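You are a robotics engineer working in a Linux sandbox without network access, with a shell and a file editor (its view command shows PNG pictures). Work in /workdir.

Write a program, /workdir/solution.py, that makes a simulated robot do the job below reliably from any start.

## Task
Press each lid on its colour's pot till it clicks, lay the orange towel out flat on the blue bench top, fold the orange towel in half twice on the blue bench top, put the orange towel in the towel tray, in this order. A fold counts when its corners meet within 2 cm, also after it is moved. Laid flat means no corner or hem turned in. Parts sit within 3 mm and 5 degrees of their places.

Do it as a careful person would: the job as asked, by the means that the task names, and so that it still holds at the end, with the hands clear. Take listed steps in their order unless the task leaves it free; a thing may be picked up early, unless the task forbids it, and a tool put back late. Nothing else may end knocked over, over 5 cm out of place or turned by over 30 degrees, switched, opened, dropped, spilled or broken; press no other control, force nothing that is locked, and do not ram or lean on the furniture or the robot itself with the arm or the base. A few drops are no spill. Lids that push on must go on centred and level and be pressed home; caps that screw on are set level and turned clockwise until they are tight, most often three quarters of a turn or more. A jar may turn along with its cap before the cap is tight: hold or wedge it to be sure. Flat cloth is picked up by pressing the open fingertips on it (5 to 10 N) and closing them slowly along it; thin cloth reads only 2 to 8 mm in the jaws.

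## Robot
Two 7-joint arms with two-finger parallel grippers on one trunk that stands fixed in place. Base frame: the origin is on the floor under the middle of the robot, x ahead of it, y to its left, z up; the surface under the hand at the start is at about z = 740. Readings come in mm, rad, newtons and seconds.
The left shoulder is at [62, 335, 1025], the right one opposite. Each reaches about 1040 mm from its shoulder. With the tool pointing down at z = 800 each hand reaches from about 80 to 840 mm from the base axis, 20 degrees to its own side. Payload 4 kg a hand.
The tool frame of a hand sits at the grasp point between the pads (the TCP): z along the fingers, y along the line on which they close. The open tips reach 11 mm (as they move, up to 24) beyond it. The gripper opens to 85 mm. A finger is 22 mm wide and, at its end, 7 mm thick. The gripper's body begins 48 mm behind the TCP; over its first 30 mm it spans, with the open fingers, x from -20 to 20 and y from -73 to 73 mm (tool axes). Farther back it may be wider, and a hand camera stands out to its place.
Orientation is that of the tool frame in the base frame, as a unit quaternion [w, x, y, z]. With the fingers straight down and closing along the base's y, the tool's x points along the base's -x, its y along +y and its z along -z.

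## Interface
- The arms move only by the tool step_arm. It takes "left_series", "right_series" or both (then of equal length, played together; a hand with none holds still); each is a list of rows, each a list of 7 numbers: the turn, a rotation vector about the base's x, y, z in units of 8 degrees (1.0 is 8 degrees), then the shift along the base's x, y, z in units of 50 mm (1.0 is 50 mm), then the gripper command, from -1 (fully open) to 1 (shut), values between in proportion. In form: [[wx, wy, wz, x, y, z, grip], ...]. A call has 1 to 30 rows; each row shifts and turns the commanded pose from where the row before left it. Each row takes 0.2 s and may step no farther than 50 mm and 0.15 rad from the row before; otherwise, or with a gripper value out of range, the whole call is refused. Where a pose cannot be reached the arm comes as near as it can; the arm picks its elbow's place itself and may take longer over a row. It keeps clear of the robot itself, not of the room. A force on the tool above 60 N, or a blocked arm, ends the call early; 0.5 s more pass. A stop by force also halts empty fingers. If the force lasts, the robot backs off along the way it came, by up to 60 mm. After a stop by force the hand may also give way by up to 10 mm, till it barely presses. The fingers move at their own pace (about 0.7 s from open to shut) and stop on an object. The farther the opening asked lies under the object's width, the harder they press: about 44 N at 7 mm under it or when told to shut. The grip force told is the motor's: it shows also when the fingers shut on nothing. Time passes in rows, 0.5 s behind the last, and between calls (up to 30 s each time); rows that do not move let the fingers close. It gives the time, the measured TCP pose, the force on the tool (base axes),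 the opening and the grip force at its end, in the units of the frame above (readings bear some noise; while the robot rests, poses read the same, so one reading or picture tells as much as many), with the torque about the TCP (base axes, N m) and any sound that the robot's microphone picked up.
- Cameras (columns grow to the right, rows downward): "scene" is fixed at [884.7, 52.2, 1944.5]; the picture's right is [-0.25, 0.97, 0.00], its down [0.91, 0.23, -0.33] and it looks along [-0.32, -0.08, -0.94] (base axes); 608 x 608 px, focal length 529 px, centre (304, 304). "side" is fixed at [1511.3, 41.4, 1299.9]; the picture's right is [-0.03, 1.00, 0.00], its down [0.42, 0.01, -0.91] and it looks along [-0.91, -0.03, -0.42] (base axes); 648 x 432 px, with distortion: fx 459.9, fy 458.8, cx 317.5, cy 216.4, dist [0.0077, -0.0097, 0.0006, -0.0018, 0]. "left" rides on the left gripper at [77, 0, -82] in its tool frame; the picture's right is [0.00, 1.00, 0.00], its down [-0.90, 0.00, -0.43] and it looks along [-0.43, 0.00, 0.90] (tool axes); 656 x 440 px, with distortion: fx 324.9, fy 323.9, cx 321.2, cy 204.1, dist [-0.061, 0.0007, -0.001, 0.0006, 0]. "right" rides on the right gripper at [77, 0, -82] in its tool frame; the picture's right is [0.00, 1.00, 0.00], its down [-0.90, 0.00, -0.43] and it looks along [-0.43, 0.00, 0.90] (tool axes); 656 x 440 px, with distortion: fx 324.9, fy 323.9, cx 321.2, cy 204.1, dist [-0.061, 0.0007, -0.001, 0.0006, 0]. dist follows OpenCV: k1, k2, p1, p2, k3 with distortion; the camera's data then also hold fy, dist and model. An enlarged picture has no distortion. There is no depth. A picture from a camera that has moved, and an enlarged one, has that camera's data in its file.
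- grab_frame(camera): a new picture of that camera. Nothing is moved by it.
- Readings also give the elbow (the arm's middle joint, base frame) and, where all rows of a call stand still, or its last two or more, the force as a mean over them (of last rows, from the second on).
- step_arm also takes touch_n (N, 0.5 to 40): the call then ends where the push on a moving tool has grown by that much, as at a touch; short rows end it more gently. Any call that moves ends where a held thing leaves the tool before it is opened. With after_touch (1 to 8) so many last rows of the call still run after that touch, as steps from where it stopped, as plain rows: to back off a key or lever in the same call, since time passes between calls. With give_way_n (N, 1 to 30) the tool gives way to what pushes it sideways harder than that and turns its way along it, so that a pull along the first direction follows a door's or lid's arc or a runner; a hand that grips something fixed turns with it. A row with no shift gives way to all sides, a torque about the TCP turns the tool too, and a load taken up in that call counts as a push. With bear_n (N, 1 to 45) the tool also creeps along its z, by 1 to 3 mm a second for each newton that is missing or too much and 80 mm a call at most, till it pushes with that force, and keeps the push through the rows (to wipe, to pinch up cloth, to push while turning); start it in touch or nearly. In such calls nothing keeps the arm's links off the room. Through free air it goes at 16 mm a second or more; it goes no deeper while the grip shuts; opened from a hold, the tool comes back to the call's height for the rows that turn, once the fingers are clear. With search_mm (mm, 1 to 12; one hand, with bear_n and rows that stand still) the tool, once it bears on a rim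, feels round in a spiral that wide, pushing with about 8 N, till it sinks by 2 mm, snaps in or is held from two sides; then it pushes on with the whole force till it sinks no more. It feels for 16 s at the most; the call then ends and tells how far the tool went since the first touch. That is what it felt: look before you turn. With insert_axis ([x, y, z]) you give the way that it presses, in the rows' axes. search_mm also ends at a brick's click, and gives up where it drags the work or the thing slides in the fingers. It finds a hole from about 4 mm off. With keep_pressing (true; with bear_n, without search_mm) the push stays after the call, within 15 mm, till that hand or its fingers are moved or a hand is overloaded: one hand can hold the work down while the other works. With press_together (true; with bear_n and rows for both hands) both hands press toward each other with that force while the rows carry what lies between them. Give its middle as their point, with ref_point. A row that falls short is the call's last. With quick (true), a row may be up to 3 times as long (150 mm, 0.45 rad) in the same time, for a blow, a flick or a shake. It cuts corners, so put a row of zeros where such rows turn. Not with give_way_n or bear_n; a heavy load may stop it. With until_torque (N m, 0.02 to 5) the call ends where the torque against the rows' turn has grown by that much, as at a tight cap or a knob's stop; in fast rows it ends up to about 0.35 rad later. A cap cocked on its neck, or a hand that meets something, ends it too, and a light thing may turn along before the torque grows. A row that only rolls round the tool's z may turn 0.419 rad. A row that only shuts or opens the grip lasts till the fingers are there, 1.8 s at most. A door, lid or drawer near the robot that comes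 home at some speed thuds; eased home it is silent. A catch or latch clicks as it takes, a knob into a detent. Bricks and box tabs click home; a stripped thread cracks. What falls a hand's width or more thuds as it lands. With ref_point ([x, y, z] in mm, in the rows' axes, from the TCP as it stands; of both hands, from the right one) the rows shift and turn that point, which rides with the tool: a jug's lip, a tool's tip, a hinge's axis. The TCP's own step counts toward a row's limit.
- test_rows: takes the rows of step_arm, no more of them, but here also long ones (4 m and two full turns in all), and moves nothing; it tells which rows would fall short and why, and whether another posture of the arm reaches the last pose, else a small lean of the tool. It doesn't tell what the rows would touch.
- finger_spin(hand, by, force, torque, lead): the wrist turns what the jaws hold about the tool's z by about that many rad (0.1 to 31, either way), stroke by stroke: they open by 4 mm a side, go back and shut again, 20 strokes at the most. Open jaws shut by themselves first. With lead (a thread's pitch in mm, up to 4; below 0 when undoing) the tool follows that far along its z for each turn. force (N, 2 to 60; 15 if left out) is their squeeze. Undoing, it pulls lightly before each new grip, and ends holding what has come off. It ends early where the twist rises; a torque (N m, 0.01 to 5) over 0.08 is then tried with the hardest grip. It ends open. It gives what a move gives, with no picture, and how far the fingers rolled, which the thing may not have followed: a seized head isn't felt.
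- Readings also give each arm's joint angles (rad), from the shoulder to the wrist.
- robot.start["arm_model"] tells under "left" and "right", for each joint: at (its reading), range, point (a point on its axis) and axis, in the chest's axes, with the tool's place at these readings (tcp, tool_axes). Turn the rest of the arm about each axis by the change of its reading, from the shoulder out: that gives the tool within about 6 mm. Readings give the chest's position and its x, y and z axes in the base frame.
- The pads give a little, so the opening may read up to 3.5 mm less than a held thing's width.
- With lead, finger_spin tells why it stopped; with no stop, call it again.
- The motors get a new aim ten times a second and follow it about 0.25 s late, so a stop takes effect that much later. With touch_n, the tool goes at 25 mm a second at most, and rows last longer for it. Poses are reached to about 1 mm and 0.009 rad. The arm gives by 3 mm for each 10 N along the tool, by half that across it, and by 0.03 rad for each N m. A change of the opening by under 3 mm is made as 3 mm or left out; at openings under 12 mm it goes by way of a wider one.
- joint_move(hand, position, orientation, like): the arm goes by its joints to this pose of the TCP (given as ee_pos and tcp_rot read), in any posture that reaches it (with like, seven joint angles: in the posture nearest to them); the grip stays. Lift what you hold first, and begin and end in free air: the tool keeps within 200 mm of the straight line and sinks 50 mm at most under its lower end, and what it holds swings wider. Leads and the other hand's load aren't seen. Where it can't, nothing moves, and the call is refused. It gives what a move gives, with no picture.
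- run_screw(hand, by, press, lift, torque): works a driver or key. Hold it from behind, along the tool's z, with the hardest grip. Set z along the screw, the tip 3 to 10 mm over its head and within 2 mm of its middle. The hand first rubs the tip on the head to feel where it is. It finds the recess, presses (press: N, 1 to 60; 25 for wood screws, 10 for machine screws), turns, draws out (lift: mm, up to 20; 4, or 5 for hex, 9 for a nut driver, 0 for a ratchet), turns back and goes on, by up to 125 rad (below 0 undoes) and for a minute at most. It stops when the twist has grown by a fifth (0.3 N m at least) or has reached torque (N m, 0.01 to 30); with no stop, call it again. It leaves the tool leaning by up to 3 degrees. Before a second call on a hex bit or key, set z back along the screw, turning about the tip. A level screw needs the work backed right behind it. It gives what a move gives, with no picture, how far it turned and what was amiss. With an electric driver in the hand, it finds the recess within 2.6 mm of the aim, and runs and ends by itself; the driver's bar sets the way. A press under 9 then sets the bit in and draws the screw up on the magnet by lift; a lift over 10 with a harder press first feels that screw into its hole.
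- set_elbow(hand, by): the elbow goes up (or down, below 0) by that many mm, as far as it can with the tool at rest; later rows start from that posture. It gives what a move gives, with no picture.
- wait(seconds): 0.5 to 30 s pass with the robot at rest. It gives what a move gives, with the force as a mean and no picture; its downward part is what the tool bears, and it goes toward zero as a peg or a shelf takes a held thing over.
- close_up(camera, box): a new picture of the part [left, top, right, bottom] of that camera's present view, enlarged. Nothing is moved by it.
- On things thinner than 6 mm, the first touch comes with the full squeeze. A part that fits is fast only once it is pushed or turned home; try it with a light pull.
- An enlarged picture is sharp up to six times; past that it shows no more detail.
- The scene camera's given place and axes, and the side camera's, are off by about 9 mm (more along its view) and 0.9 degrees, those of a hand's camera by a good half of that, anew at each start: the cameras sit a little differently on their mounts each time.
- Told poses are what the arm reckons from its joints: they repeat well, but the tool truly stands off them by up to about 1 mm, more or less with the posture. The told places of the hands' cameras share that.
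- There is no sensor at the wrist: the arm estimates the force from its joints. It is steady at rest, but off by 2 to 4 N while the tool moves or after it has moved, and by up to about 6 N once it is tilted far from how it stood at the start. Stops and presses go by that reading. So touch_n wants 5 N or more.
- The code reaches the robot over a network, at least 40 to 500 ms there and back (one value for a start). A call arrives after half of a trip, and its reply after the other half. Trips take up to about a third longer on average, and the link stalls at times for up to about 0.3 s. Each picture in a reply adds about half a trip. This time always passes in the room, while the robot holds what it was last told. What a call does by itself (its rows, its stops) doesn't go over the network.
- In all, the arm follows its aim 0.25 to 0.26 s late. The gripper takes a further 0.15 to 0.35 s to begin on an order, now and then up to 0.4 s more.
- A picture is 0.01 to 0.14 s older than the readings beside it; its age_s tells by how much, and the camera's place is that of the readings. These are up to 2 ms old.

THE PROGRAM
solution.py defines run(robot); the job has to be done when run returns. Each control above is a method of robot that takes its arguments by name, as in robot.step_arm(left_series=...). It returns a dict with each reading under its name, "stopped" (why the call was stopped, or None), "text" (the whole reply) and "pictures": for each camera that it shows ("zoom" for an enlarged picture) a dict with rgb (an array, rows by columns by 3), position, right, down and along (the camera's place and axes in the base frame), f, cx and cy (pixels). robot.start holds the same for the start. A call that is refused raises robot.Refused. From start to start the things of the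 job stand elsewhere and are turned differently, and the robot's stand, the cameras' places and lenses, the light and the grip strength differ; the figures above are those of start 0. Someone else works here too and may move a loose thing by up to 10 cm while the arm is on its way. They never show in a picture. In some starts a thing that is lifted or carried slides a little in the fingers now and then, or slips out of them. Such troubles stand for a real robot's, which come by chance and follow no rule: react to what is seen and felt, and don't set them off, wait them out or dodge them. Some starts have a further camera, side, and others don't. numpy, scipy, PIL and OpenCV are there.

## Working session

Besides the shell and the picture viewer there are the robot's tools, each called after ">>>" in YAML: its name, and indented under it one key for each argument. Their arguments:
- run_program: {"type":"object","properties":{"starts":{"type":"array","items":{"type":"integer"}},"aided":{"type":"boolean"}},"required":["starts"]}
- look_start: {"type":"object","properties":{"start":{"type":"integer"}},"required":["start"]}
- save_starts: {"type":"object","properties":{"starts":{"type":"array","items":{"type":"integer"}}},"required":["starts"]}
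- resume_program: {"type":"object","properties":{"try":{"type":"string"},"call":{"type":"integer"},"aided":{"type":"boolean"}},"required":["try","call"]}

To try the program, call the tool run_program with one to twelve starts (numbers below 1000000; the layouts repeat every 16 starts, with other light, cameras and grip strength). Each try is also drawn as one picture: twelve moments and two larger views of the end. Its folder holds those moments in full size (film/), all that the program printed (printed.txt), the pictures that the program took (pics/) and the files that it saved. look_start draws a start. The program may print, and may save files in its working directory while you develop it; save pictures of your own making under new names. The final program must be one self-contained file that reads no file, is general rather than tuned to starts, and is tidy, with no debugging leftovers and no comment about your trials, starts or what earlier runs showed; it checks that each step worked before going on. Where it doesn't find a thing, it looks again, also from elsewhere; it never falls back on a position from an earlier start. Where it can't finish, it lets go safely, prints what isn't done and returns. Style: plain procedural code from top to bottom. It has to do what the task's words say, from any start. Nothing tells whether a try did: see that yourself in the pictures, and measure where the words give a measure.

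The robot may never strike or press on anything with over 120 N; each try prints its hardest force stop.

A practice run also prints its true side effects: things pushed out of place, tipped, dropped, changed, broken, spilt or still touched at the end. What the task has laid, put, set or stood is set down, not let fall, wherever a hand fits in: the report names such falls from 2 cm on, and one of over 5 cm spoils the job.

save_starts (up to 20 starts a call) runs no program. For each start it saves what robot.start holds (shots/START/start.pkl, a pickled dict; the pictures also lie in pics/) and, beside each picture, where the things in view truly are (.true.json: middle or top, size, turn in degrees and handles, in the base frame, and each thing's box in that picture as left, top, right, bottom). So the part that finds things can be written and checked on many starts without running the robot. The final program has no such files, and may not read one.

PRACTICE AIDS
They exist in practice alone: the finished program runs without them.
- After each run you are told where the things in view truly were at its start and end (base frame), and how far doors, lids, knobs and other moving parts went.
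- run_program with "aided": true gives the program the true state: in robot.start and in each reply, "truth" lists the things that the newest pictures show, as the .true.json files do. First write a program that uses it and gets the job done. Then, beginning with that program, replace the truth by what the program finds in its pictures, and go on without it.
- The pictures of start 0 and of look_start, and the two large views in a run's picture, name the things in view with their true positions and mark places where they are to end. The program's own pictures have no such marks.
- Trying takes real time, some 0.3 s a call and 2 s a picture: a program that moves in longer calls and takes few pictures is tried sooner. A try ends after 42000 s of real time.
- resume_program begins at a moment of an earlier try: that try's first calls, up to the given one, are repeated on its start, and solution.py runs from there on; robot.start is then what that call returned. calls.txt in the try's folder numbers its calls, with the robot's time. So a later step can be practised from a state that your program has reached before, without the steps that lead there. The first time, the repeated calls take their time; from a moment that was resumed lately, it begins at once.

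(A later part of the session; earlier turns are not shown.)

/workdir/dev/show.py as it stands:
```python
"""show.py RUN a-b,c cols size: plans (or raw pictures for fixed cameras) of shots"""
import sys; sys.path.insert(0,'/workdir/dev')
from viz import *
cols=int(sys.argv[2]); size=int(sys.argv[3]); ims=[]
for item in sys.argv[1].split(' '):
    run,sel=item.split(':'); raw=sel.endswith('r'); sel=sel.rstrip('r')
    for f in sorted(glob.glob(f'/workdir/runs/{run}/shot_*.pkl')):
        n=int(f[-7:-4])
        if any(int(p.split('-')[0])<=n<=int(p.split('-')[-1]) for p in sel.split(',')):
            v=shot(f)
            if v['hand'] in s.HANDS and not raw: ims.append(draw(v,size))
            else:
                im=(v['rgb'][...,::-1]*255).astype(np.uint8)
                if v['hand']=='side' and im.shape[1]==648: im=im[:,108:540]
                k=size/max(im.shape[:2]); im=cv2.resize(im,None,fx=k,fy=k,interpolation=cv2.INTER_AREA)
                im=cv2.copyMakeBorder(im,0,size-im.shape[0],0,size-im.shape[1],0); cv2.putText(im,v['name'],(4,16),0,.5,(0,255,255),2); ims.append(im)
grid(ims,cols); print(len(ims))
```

View /workdir/v/a.png

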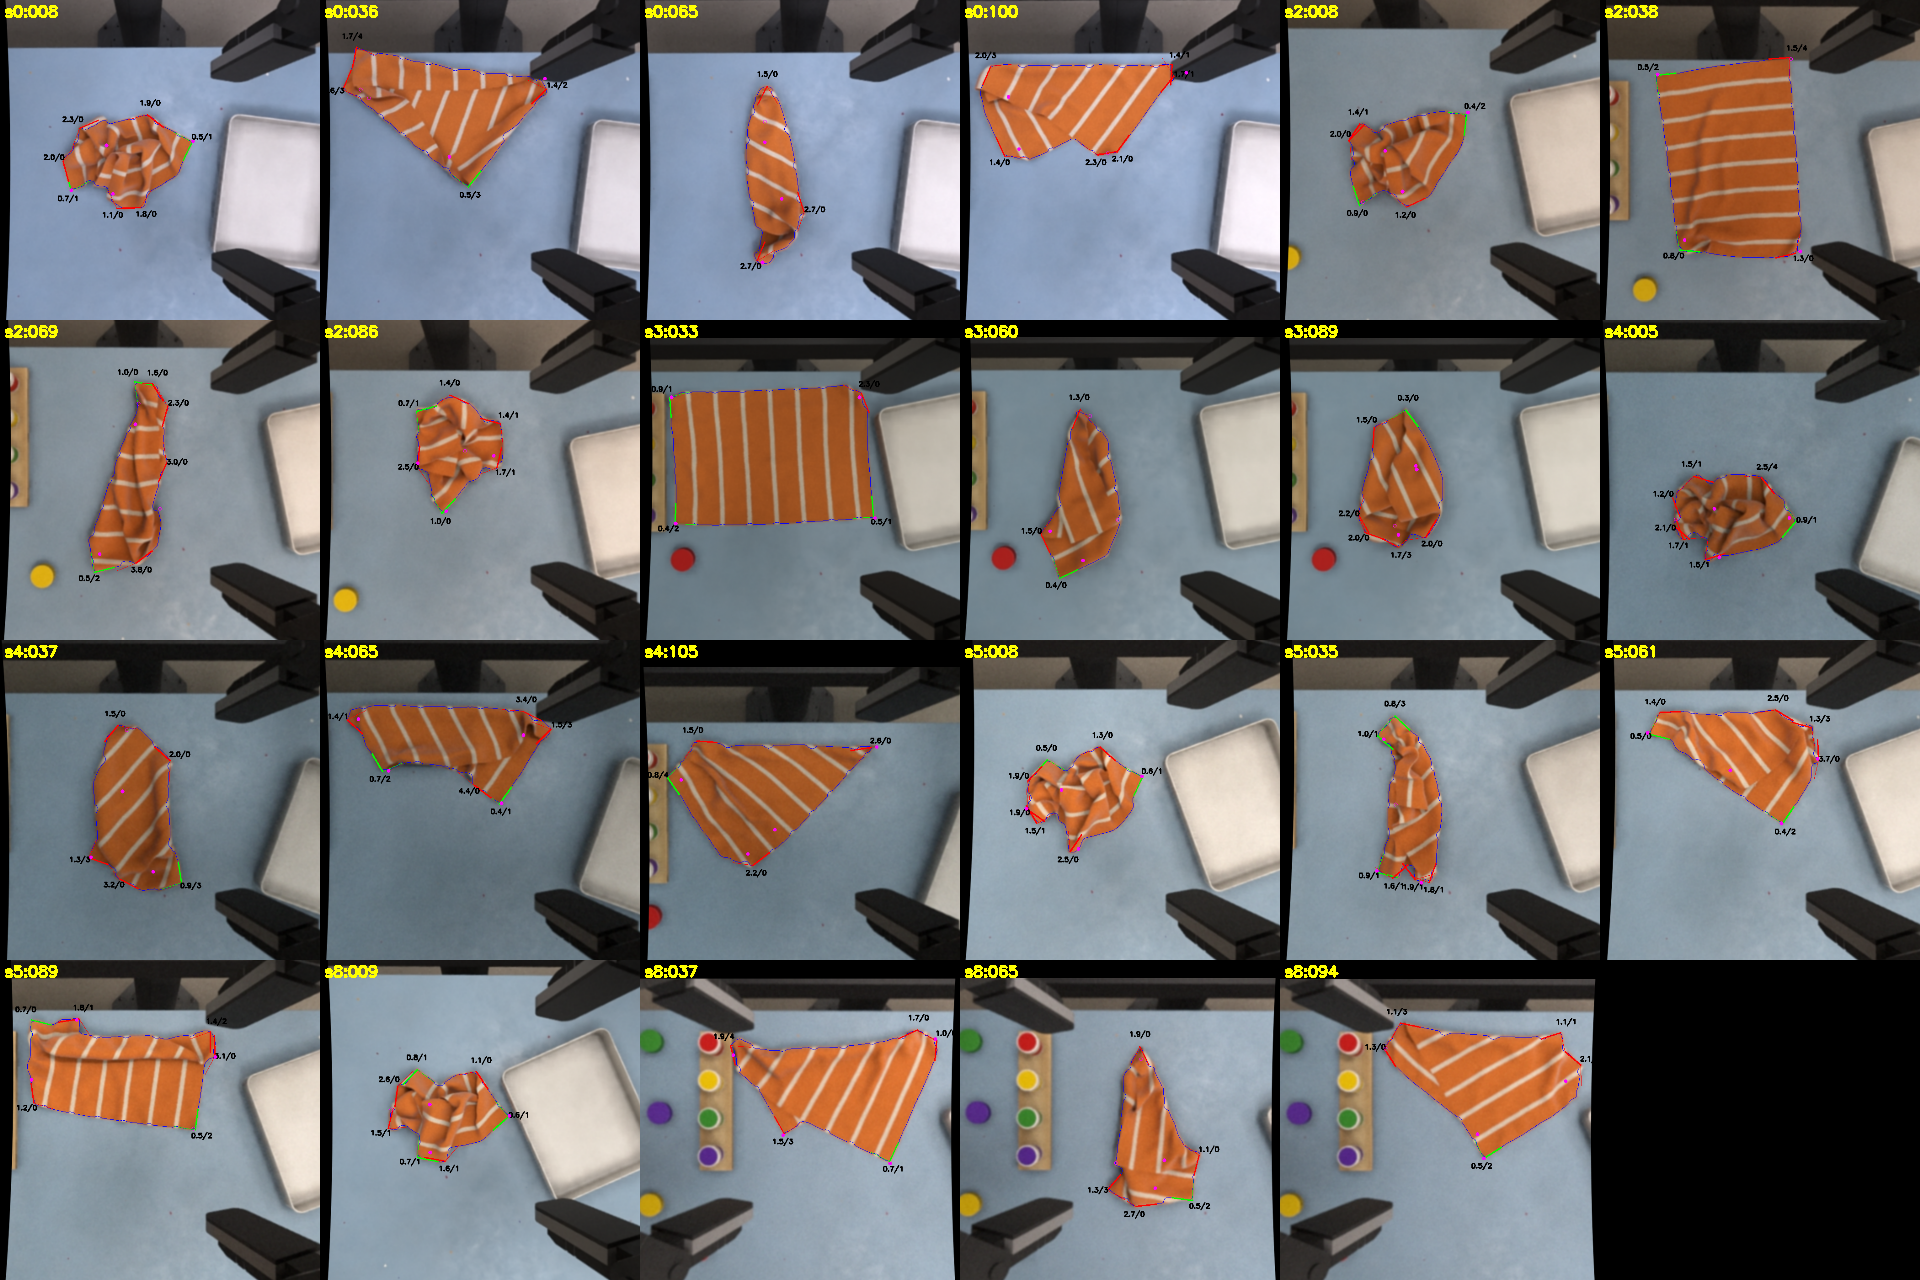

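```bash
cd /workdir && grep -h -B3 -A1 -E 'left the tool|blocked|passed its limit' runs/008_*/trace.txt runs/010_start4/trace.txt | grep -v -E 'towel|^--' | cut -c1-150 | sed 's/ q=.*//' | head -70; echo; grep -h -A2 'carry<take_hem' runs/008_start{0,1,2,3}/trace.txt | grep -E '^ +[lr] ' | sed 's/ q=.*//' | head -24
```

```text
## pinched right [714. -68.] 1.8
172 step carry<take_lowest_corner<spread_once right=19 t=368.4 real=2979
     r [545.6, 13.4, 1251.4] F=[2.0, -0.2, -0.9] w=0.0 g=0.0
     !! stopped in row 16 (right hand): the held thing left the tool; the commanded pose is now the measured one
     l [540.2, 65.3, 1135.9] F=[0.7, -1.0, 0.7] w=2.1 g=7.7
     r [540.5, -262.3, 1121.0] F=[-0.2, 1.1, 0.6] w=0.0 g=0.1
     !! stopped in row 9 (right hand): the held thing left the tool; the commanded pose is now the measured one
95 step carry<lay_from_hem<spread_once left_=4 right=4 t=175.5 real=1114
     l [429.4, 156.5, 1204.3] F=[-1.3, -2.2, 1.3] w=2.9 g=13.0
     r [428.9, -105.4, 1204.4] F=[-1.1, 1.7, -0.5] w=0.0 g=0.8
     !! stopped in row 3 (right hand): the held thing left the tool; the commanded pose is now the measured one
78 step carry<take_hem<spread_once left_=6 right=6 t=144.2 real=760
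     l [758.0, 101.9, 1067.6] F=[-2.9, -6.7, 2.6] w=2.5 g=32.0
     r [763.7, -275.9, 1069.0] F=[-1.1, 7.8, -0.6] w=3.2 g=31.4
     !! stops so far: 1 | stopped in row 6 (right hand): the arm was blocked; the commanded pose is now the measured one
287 step carry<take_lowest_corner<spread_once left_=12 t=683.4 real=5754
     l [577.7, -213.4, 1285.0] F=[0.3, 0.7, -1.0] w=0.0 g=0.0
     !! stopped in row 10 (left hand): the held thing left the tool; the commanded pose is now the measured one
119 step carry<lay_from_hem<spread_once left_=4 right=4 t=222.3 real=1419
     l [477.2, -65.3, 1205.7] F=[-0.4, -2.9, 1.3] w=2.9 g=6.8
     r [479.4, -330.0, 1204.3] F=[-0.3, 0.7, -1.1] w=0.0 g=0.1
     !! stopped in row 3 (right hand): the held thing left the tool; the commanded pose is now the measured one
187 step carry<take_hem<spread_once left_=6 right=6 t=383.8 real=2938
     l [755.1, -5.5, 1070.1] F=[3.4, -12.9, 1.5] w=2.3 g=45.2
     r [768.6, -366.5, 1070.0] F=[0.3, 8.9, -2.1] w=2.3 g=44.7
     !! stops so far: 1 | stopped in row 6 (right hand): the arm was blocked; the commanded pose is now the measured one
79 step carry<take_hem<spread_once left_=6 right=6 t=152.7 real=835
     l [716.1, 254.6, 1066.5] F=[0.2, 0.5, -0.8] w=2.4 g=25.4
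     r [716.4, -187.7, 1064.3] F=[0.6, -2.9, -0.9] w=0.0 g=0.0
     !! stopped in row 5 (right hand): the held thing left the tool; the commanded pose is now the measured one
84 step carry<take_hem<spread_once left_=15 right=15 t=147.9 real=886
     l [314.0, 219.0, 841.7] F=[1.8, -14.2, -0.2] w=2.3 g=41.7
     r [325.9, -180.8, 841.4] F=[-0.5, 16.8, 0.2] w=2.7 g=42.3
     !! stops so far: 1 | stopped in row 15 (right hand): the arm was blocked; the commanded pose is now the measured one
170 step carry<lay_from_hem<spread_once left_=14 right=14 t=343.5 real=2778
     l [380.3, 174.5, 961.4] F=[-0.9, 1.0, 0.4] w=0.0 g=0.1
     r [488.4, 17.0, 912.0] F=[0.1, -1.2, -0.4] w=2.9 g=9.6
     !! stopped in row 6 (left hand): the held thing left the tool; the commanded pose is now the measured one
304 step carry<lay_from_hem<spread_once left_=4 right=4 t=658.6 real=5653
     l [380.1, 63.5, 1203.9] F=[0.4, -0.8, 0.8] w=2.0 g=35.0
     r [381.4, -212.4, 1202.8] F=[0.1, -1.6, 2.5] w=0.0 g=28.4
     !! stopped in row 4 (right hand): the held thing left the tool; the commanded pose is now the measured one
26 step carry<lift_and_lay<lay_from_hem left_=30 right=30 t=81.5 real=798
     l [238.4, 62.6, 1171.2] F=[0.2, 0.7, 1.0] w=2.4 g=22.3
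     r [220.3, -53.0, 1155.4] F=[-0.1, -0.6, -1.4] w=2.9 g=23.0
     !! stops so far: 1, the hardest at 65 N | stopped in row 1 (left hand): the force on the tool passed its limit at 65 N (the readings are from aft

     l [610.0, 88.0, 1062.8] F=[0.0, -1.3, 0.3] w=2.4 g=18.2
     r [608.3, -292.2, 1061.1] F=[0.2, 1.2, 0.0] w=2.8 g=5.3
     l [715.3, 117.6, 1066.7] F=[-1.0, -2.0, 0.9] w=2.8 g=18.6
     r [716.4, -318.4, 1064.3] F=[-0.8, 2.6, 0.4] w=2.8 g=4.8
     l [399.6, 116.0, 838.3] F=[-0.2, -2.2, 2.2] w=2.8 g=18.7
     r [400.4, -319.3, 839.8] F=[0.1, 0.7, 0.6] w=2.8 g=5.1
     l [610.4, 215.4, 1064.2] F=[0.1, 0.0, 1.6] w=2.9 g=13.3
     r [608.7, -165.6, 1058.9] F=[-0.1, 1.8, 0.0] w=2.9 g=6.8
     l [716.5, 243.9, 1066.2] F=[-1.4, -0.6, -0.3] w=2.9 g=13.2
     r [715.8, -191.9, 1065.2] F=[-2.4, 2.2, 0.7] w=2.9 g=7.0
     l [400.2, 243.6, 838.6] F=[0.8, -0.6, 1.1] w=2.9 g=13.3
     r [399.8, -191.4, 839.2] F=[0.1, 2.7, -0.5] w=2.9 g=6.8
     l [608.6, 217.3, 1061.3] F=[0.9, -3.6, -0.3] w=3.2 g=37.5
     r [610.3, -163.8, 1063.7] F=[-1.5, 1.9, -0.6] w=2.3 g=11.0
     l [716.0, 231.4, 1065.4] F=[-0.6, -15.2, -0.4] w=3.6 g=36.8
     r [714.0, -180.1, 1065.9] F=[-1.1, 16.3, -0.9] w=3.6 g=14.3
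     l [403.5, 238.9, 841.4] F=[-2.0, -34.2, -0.7] w=4.3 g=36.8
     r [403.2, -186.6, 843.0] F=[-0.7, 34.4, 0.0] w=3.6 g=37.0
     l [609.0, 215.8, 1064.3] F=[-1.7, -2.5, -1.4] w=3.2 g=37.0
     r [609.5, -165.4, 1058.7] F=[0.3, 2.4, 0.4] w=3.2 g=6.2
     l [715.4, 227.8, 1065.7] F=[-2.4, -20.3, -0.3] w=3.6 g=36.7
     r [714.9, -177.8, 1065.9] F=[0.5, 19.1, -0.4] w=2.9 g=36.5
     l [402.3, 239.3, 840.3] F=[-1.9, -42.0, 0.8] w=5.2 g=37.0
     r [404.7, -185.8, 842.1] F=[1.4, 40.6, -0.4] w=6.8 g=36.6
```

```bash
cd /workdir && for s in 8 3; do grep -A14 -E '^(50|45) .*' runs/010_start$s/trace.txt | sed 's/ q=.*//' | cut -c1-150 | head -32; done; python3 dev/show.py '010_start8:41,49,98,106 010_start3:36,44 010_start2:41,49' 4 400
```

```text
45 step pinch<pinch_corner<lay_from_hem left_=11 bear_=7 t=110.2 real=658
     l [296.1, 56.2, 765.4] F=[-0.7, 1.4, 7.9] w=2.2 g=39.5
     towel [[491, -248, 741], [317, -364, 741], [547, -14, 741], [292, 62, 740]] open=0.6 top=772.0
## pinched left [295.  57.] w 2.2 g 39.5 lean 0
46 step carry<lay_from_hem<spread_towel left_=4 t=111.7 real=683
     l [323.4, 34.3, 777.6] F=[-0.9, -0.9, 0.0] w=2.2 g=39.6
     towel [[491, -248, 741], [317, -364, 741], [548, -14, 741], [321, 40, 746]] open=0.56 top=772.0
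47 step travel<look<examine right=21 t=116.5 real=776
     r [554.7, -60.8, 885.2] F=[-0.5, -1.7, -0.8] w=84.7 g=0.1
48 step snap<look<examine right=1 t=117.3 real=794
     r [554.0, -60.6, 885.5] F=[-0.9, -1.2, -1.2] w=84.7 g=0.1
49 grab snap<look<examine<lay_from_hem camer=right
## examine right [550. -22.] [(array([546., -14.]), array([0.02, 0.43, 0.26, 0.  , 0.  ]))]
50 step travel<pinch right=5 t=119.3 real=832
     r [523.9, -21.7, 800.8] F=[-0.1, -0.6, -1.6] w=37.7 g=0.0
51 step pinch<pinch_corner<lay_from_hem right=2 t=120.3 real=850
     r [522.6, -22.9, 776.4] F=[-0.2, -1.5, -1.2] w=37.7 g=0.1
52 step pinch<pinch_corner<lay_from_hem right=4 touch=6 t=122.1 real=878
     r [524.1, -21.6, 764.5] F=[-1.3, -1.2, -1.4] w=37.7 g=0.0
     !! stopped in row 4 (right hand): the force on the tool changed by as much as was asked; the commanded pose now lies on the row's line, as far al
53 step pinch<pinch_corner<lay_from_hem right=11 bear_=7 t=125.9 real=948
     r [524.4, -20.5, 765.4] F=[-0.5, -0.5, 6.9] w=1.1 g=40.1
     towel [[492, -248, 741], [334, -364, 741], [531, -19, 740], [321, 40, 746]] open=0.57 top=769.0
## pinched right [523. -22.] w 1.1 g 40.1 lean 1
54 step carry<lift_and_lay<lay_from_hem left_=3 right=3 t=127.1 real=972
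     l [323.4, 34.7, 802.4] F=[0.4, -0.8, 0.7] w=2.2 g=40.0
     r [523.7, -21.8, 784.3] F=[-1.7, -0.3, -2.1] w=1.1 g=40.2
     towel [[492, -248, 741], [334, -364, 741], [538, -15, 750], [320, 40, 771]] open=0.57 top=790.0
45 step travel<pinch right=7 t=106.4 real=839
     r [311.0, -209.3, 820.8] F=[1.9, 0.8, -1.8] w=37.8 g=0.0
     towel [[286, -214, 742], [511, -165, 741], [554, 228, 741], [279, 206, 741]] open=0.93 top=765.0
46 step pinch<pinch_corner<lay_from_hem right=2 t=107.4 real=857
     r [310.3, -213.6, 807.0] F=[0.9, -5.9, 27.8] w=40.6 g=8.4
     towel [[286, -214, 742], [510, -165, 741], [554, 228, 741], [279, 206, 741]] open=0.93 top=765.0
47 step pinch<pinch_corner<lay_from_hem right=10 touch=6 t=108.4 real=873
     r [310.4, -214.5, 807.1] F=[1.8, 1.9, 0.7] w=39.4 g=0.3
     !! stopped in row 2 (right hand): the force on the tool changed by as much as was asked; the commanded pose now lies on the row's line, as far al
48 step pinch<pinch_corner<lay_from_hem right=11 bear_=7 t=111.8 real=925
     r [311.0, -215.3, 801.2] F=[-0.3, 2.4, 0.4] w=0.0 g=33.4
## pinched right [ 311. -210.] w 0.0 g 33.4 lean 1
49 step set_opening<let_go<pinch right=1 t=113.2 real=943
     r [310.9, -214.3, 802.2] F=[2.0, 2.6, 2.7] w=56.2 g=0.1
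50 step let_go<pinch<pinch_corner right=4 t=114.6 real=964
     r [310.6, -215.1, 869.6] F=[-0.6, 1.5, -1.4] w=55.0 g=0.1
## LOST
51 step set_opening<let_go<put_down right=1 t=115.4 real=973
     r [310.6, -215.0, 869.2] F=[-0.6, 1.4, -1.3] w=55.0 g=0.0
52 step let_go<put_down<spread_towel right=1 t=116.2 real=982
     r [310.5, -215.3, 870.4] F=[-0.5, 0.9, -0.8] w=55.0 g=0.1
53 step travel<park<put_down right=9 t=118.7 real=1011
     r [392.2, -555.1, 1000.2] F=[0.0, 3.3, 0.3] w=84.6 g=0.2
54 step put_down<spread_towel left_=30 t=125.3 real=1080
     l [446.6, 8.1, 947.8] F=[0.6, 0.6, -1.1] w=2.3 g=41.6
     towel [[548, 76, 765], [447, 11, 917], [639, -7, 744], [575, -79, 741]] open=0.22 top=936.0
55 step put_down<spread_towel left_=6 t=127.1 real=1101
     l [340.2, 6.7, 803.7] F=[1.8, 0.3, -1.0] w=2.3 g=42.1
     towel [[550, 69, 766], [337, 12, 773], [639, -7, 744], [575, -79, 741]] open=0.3 top=790.0
8
```

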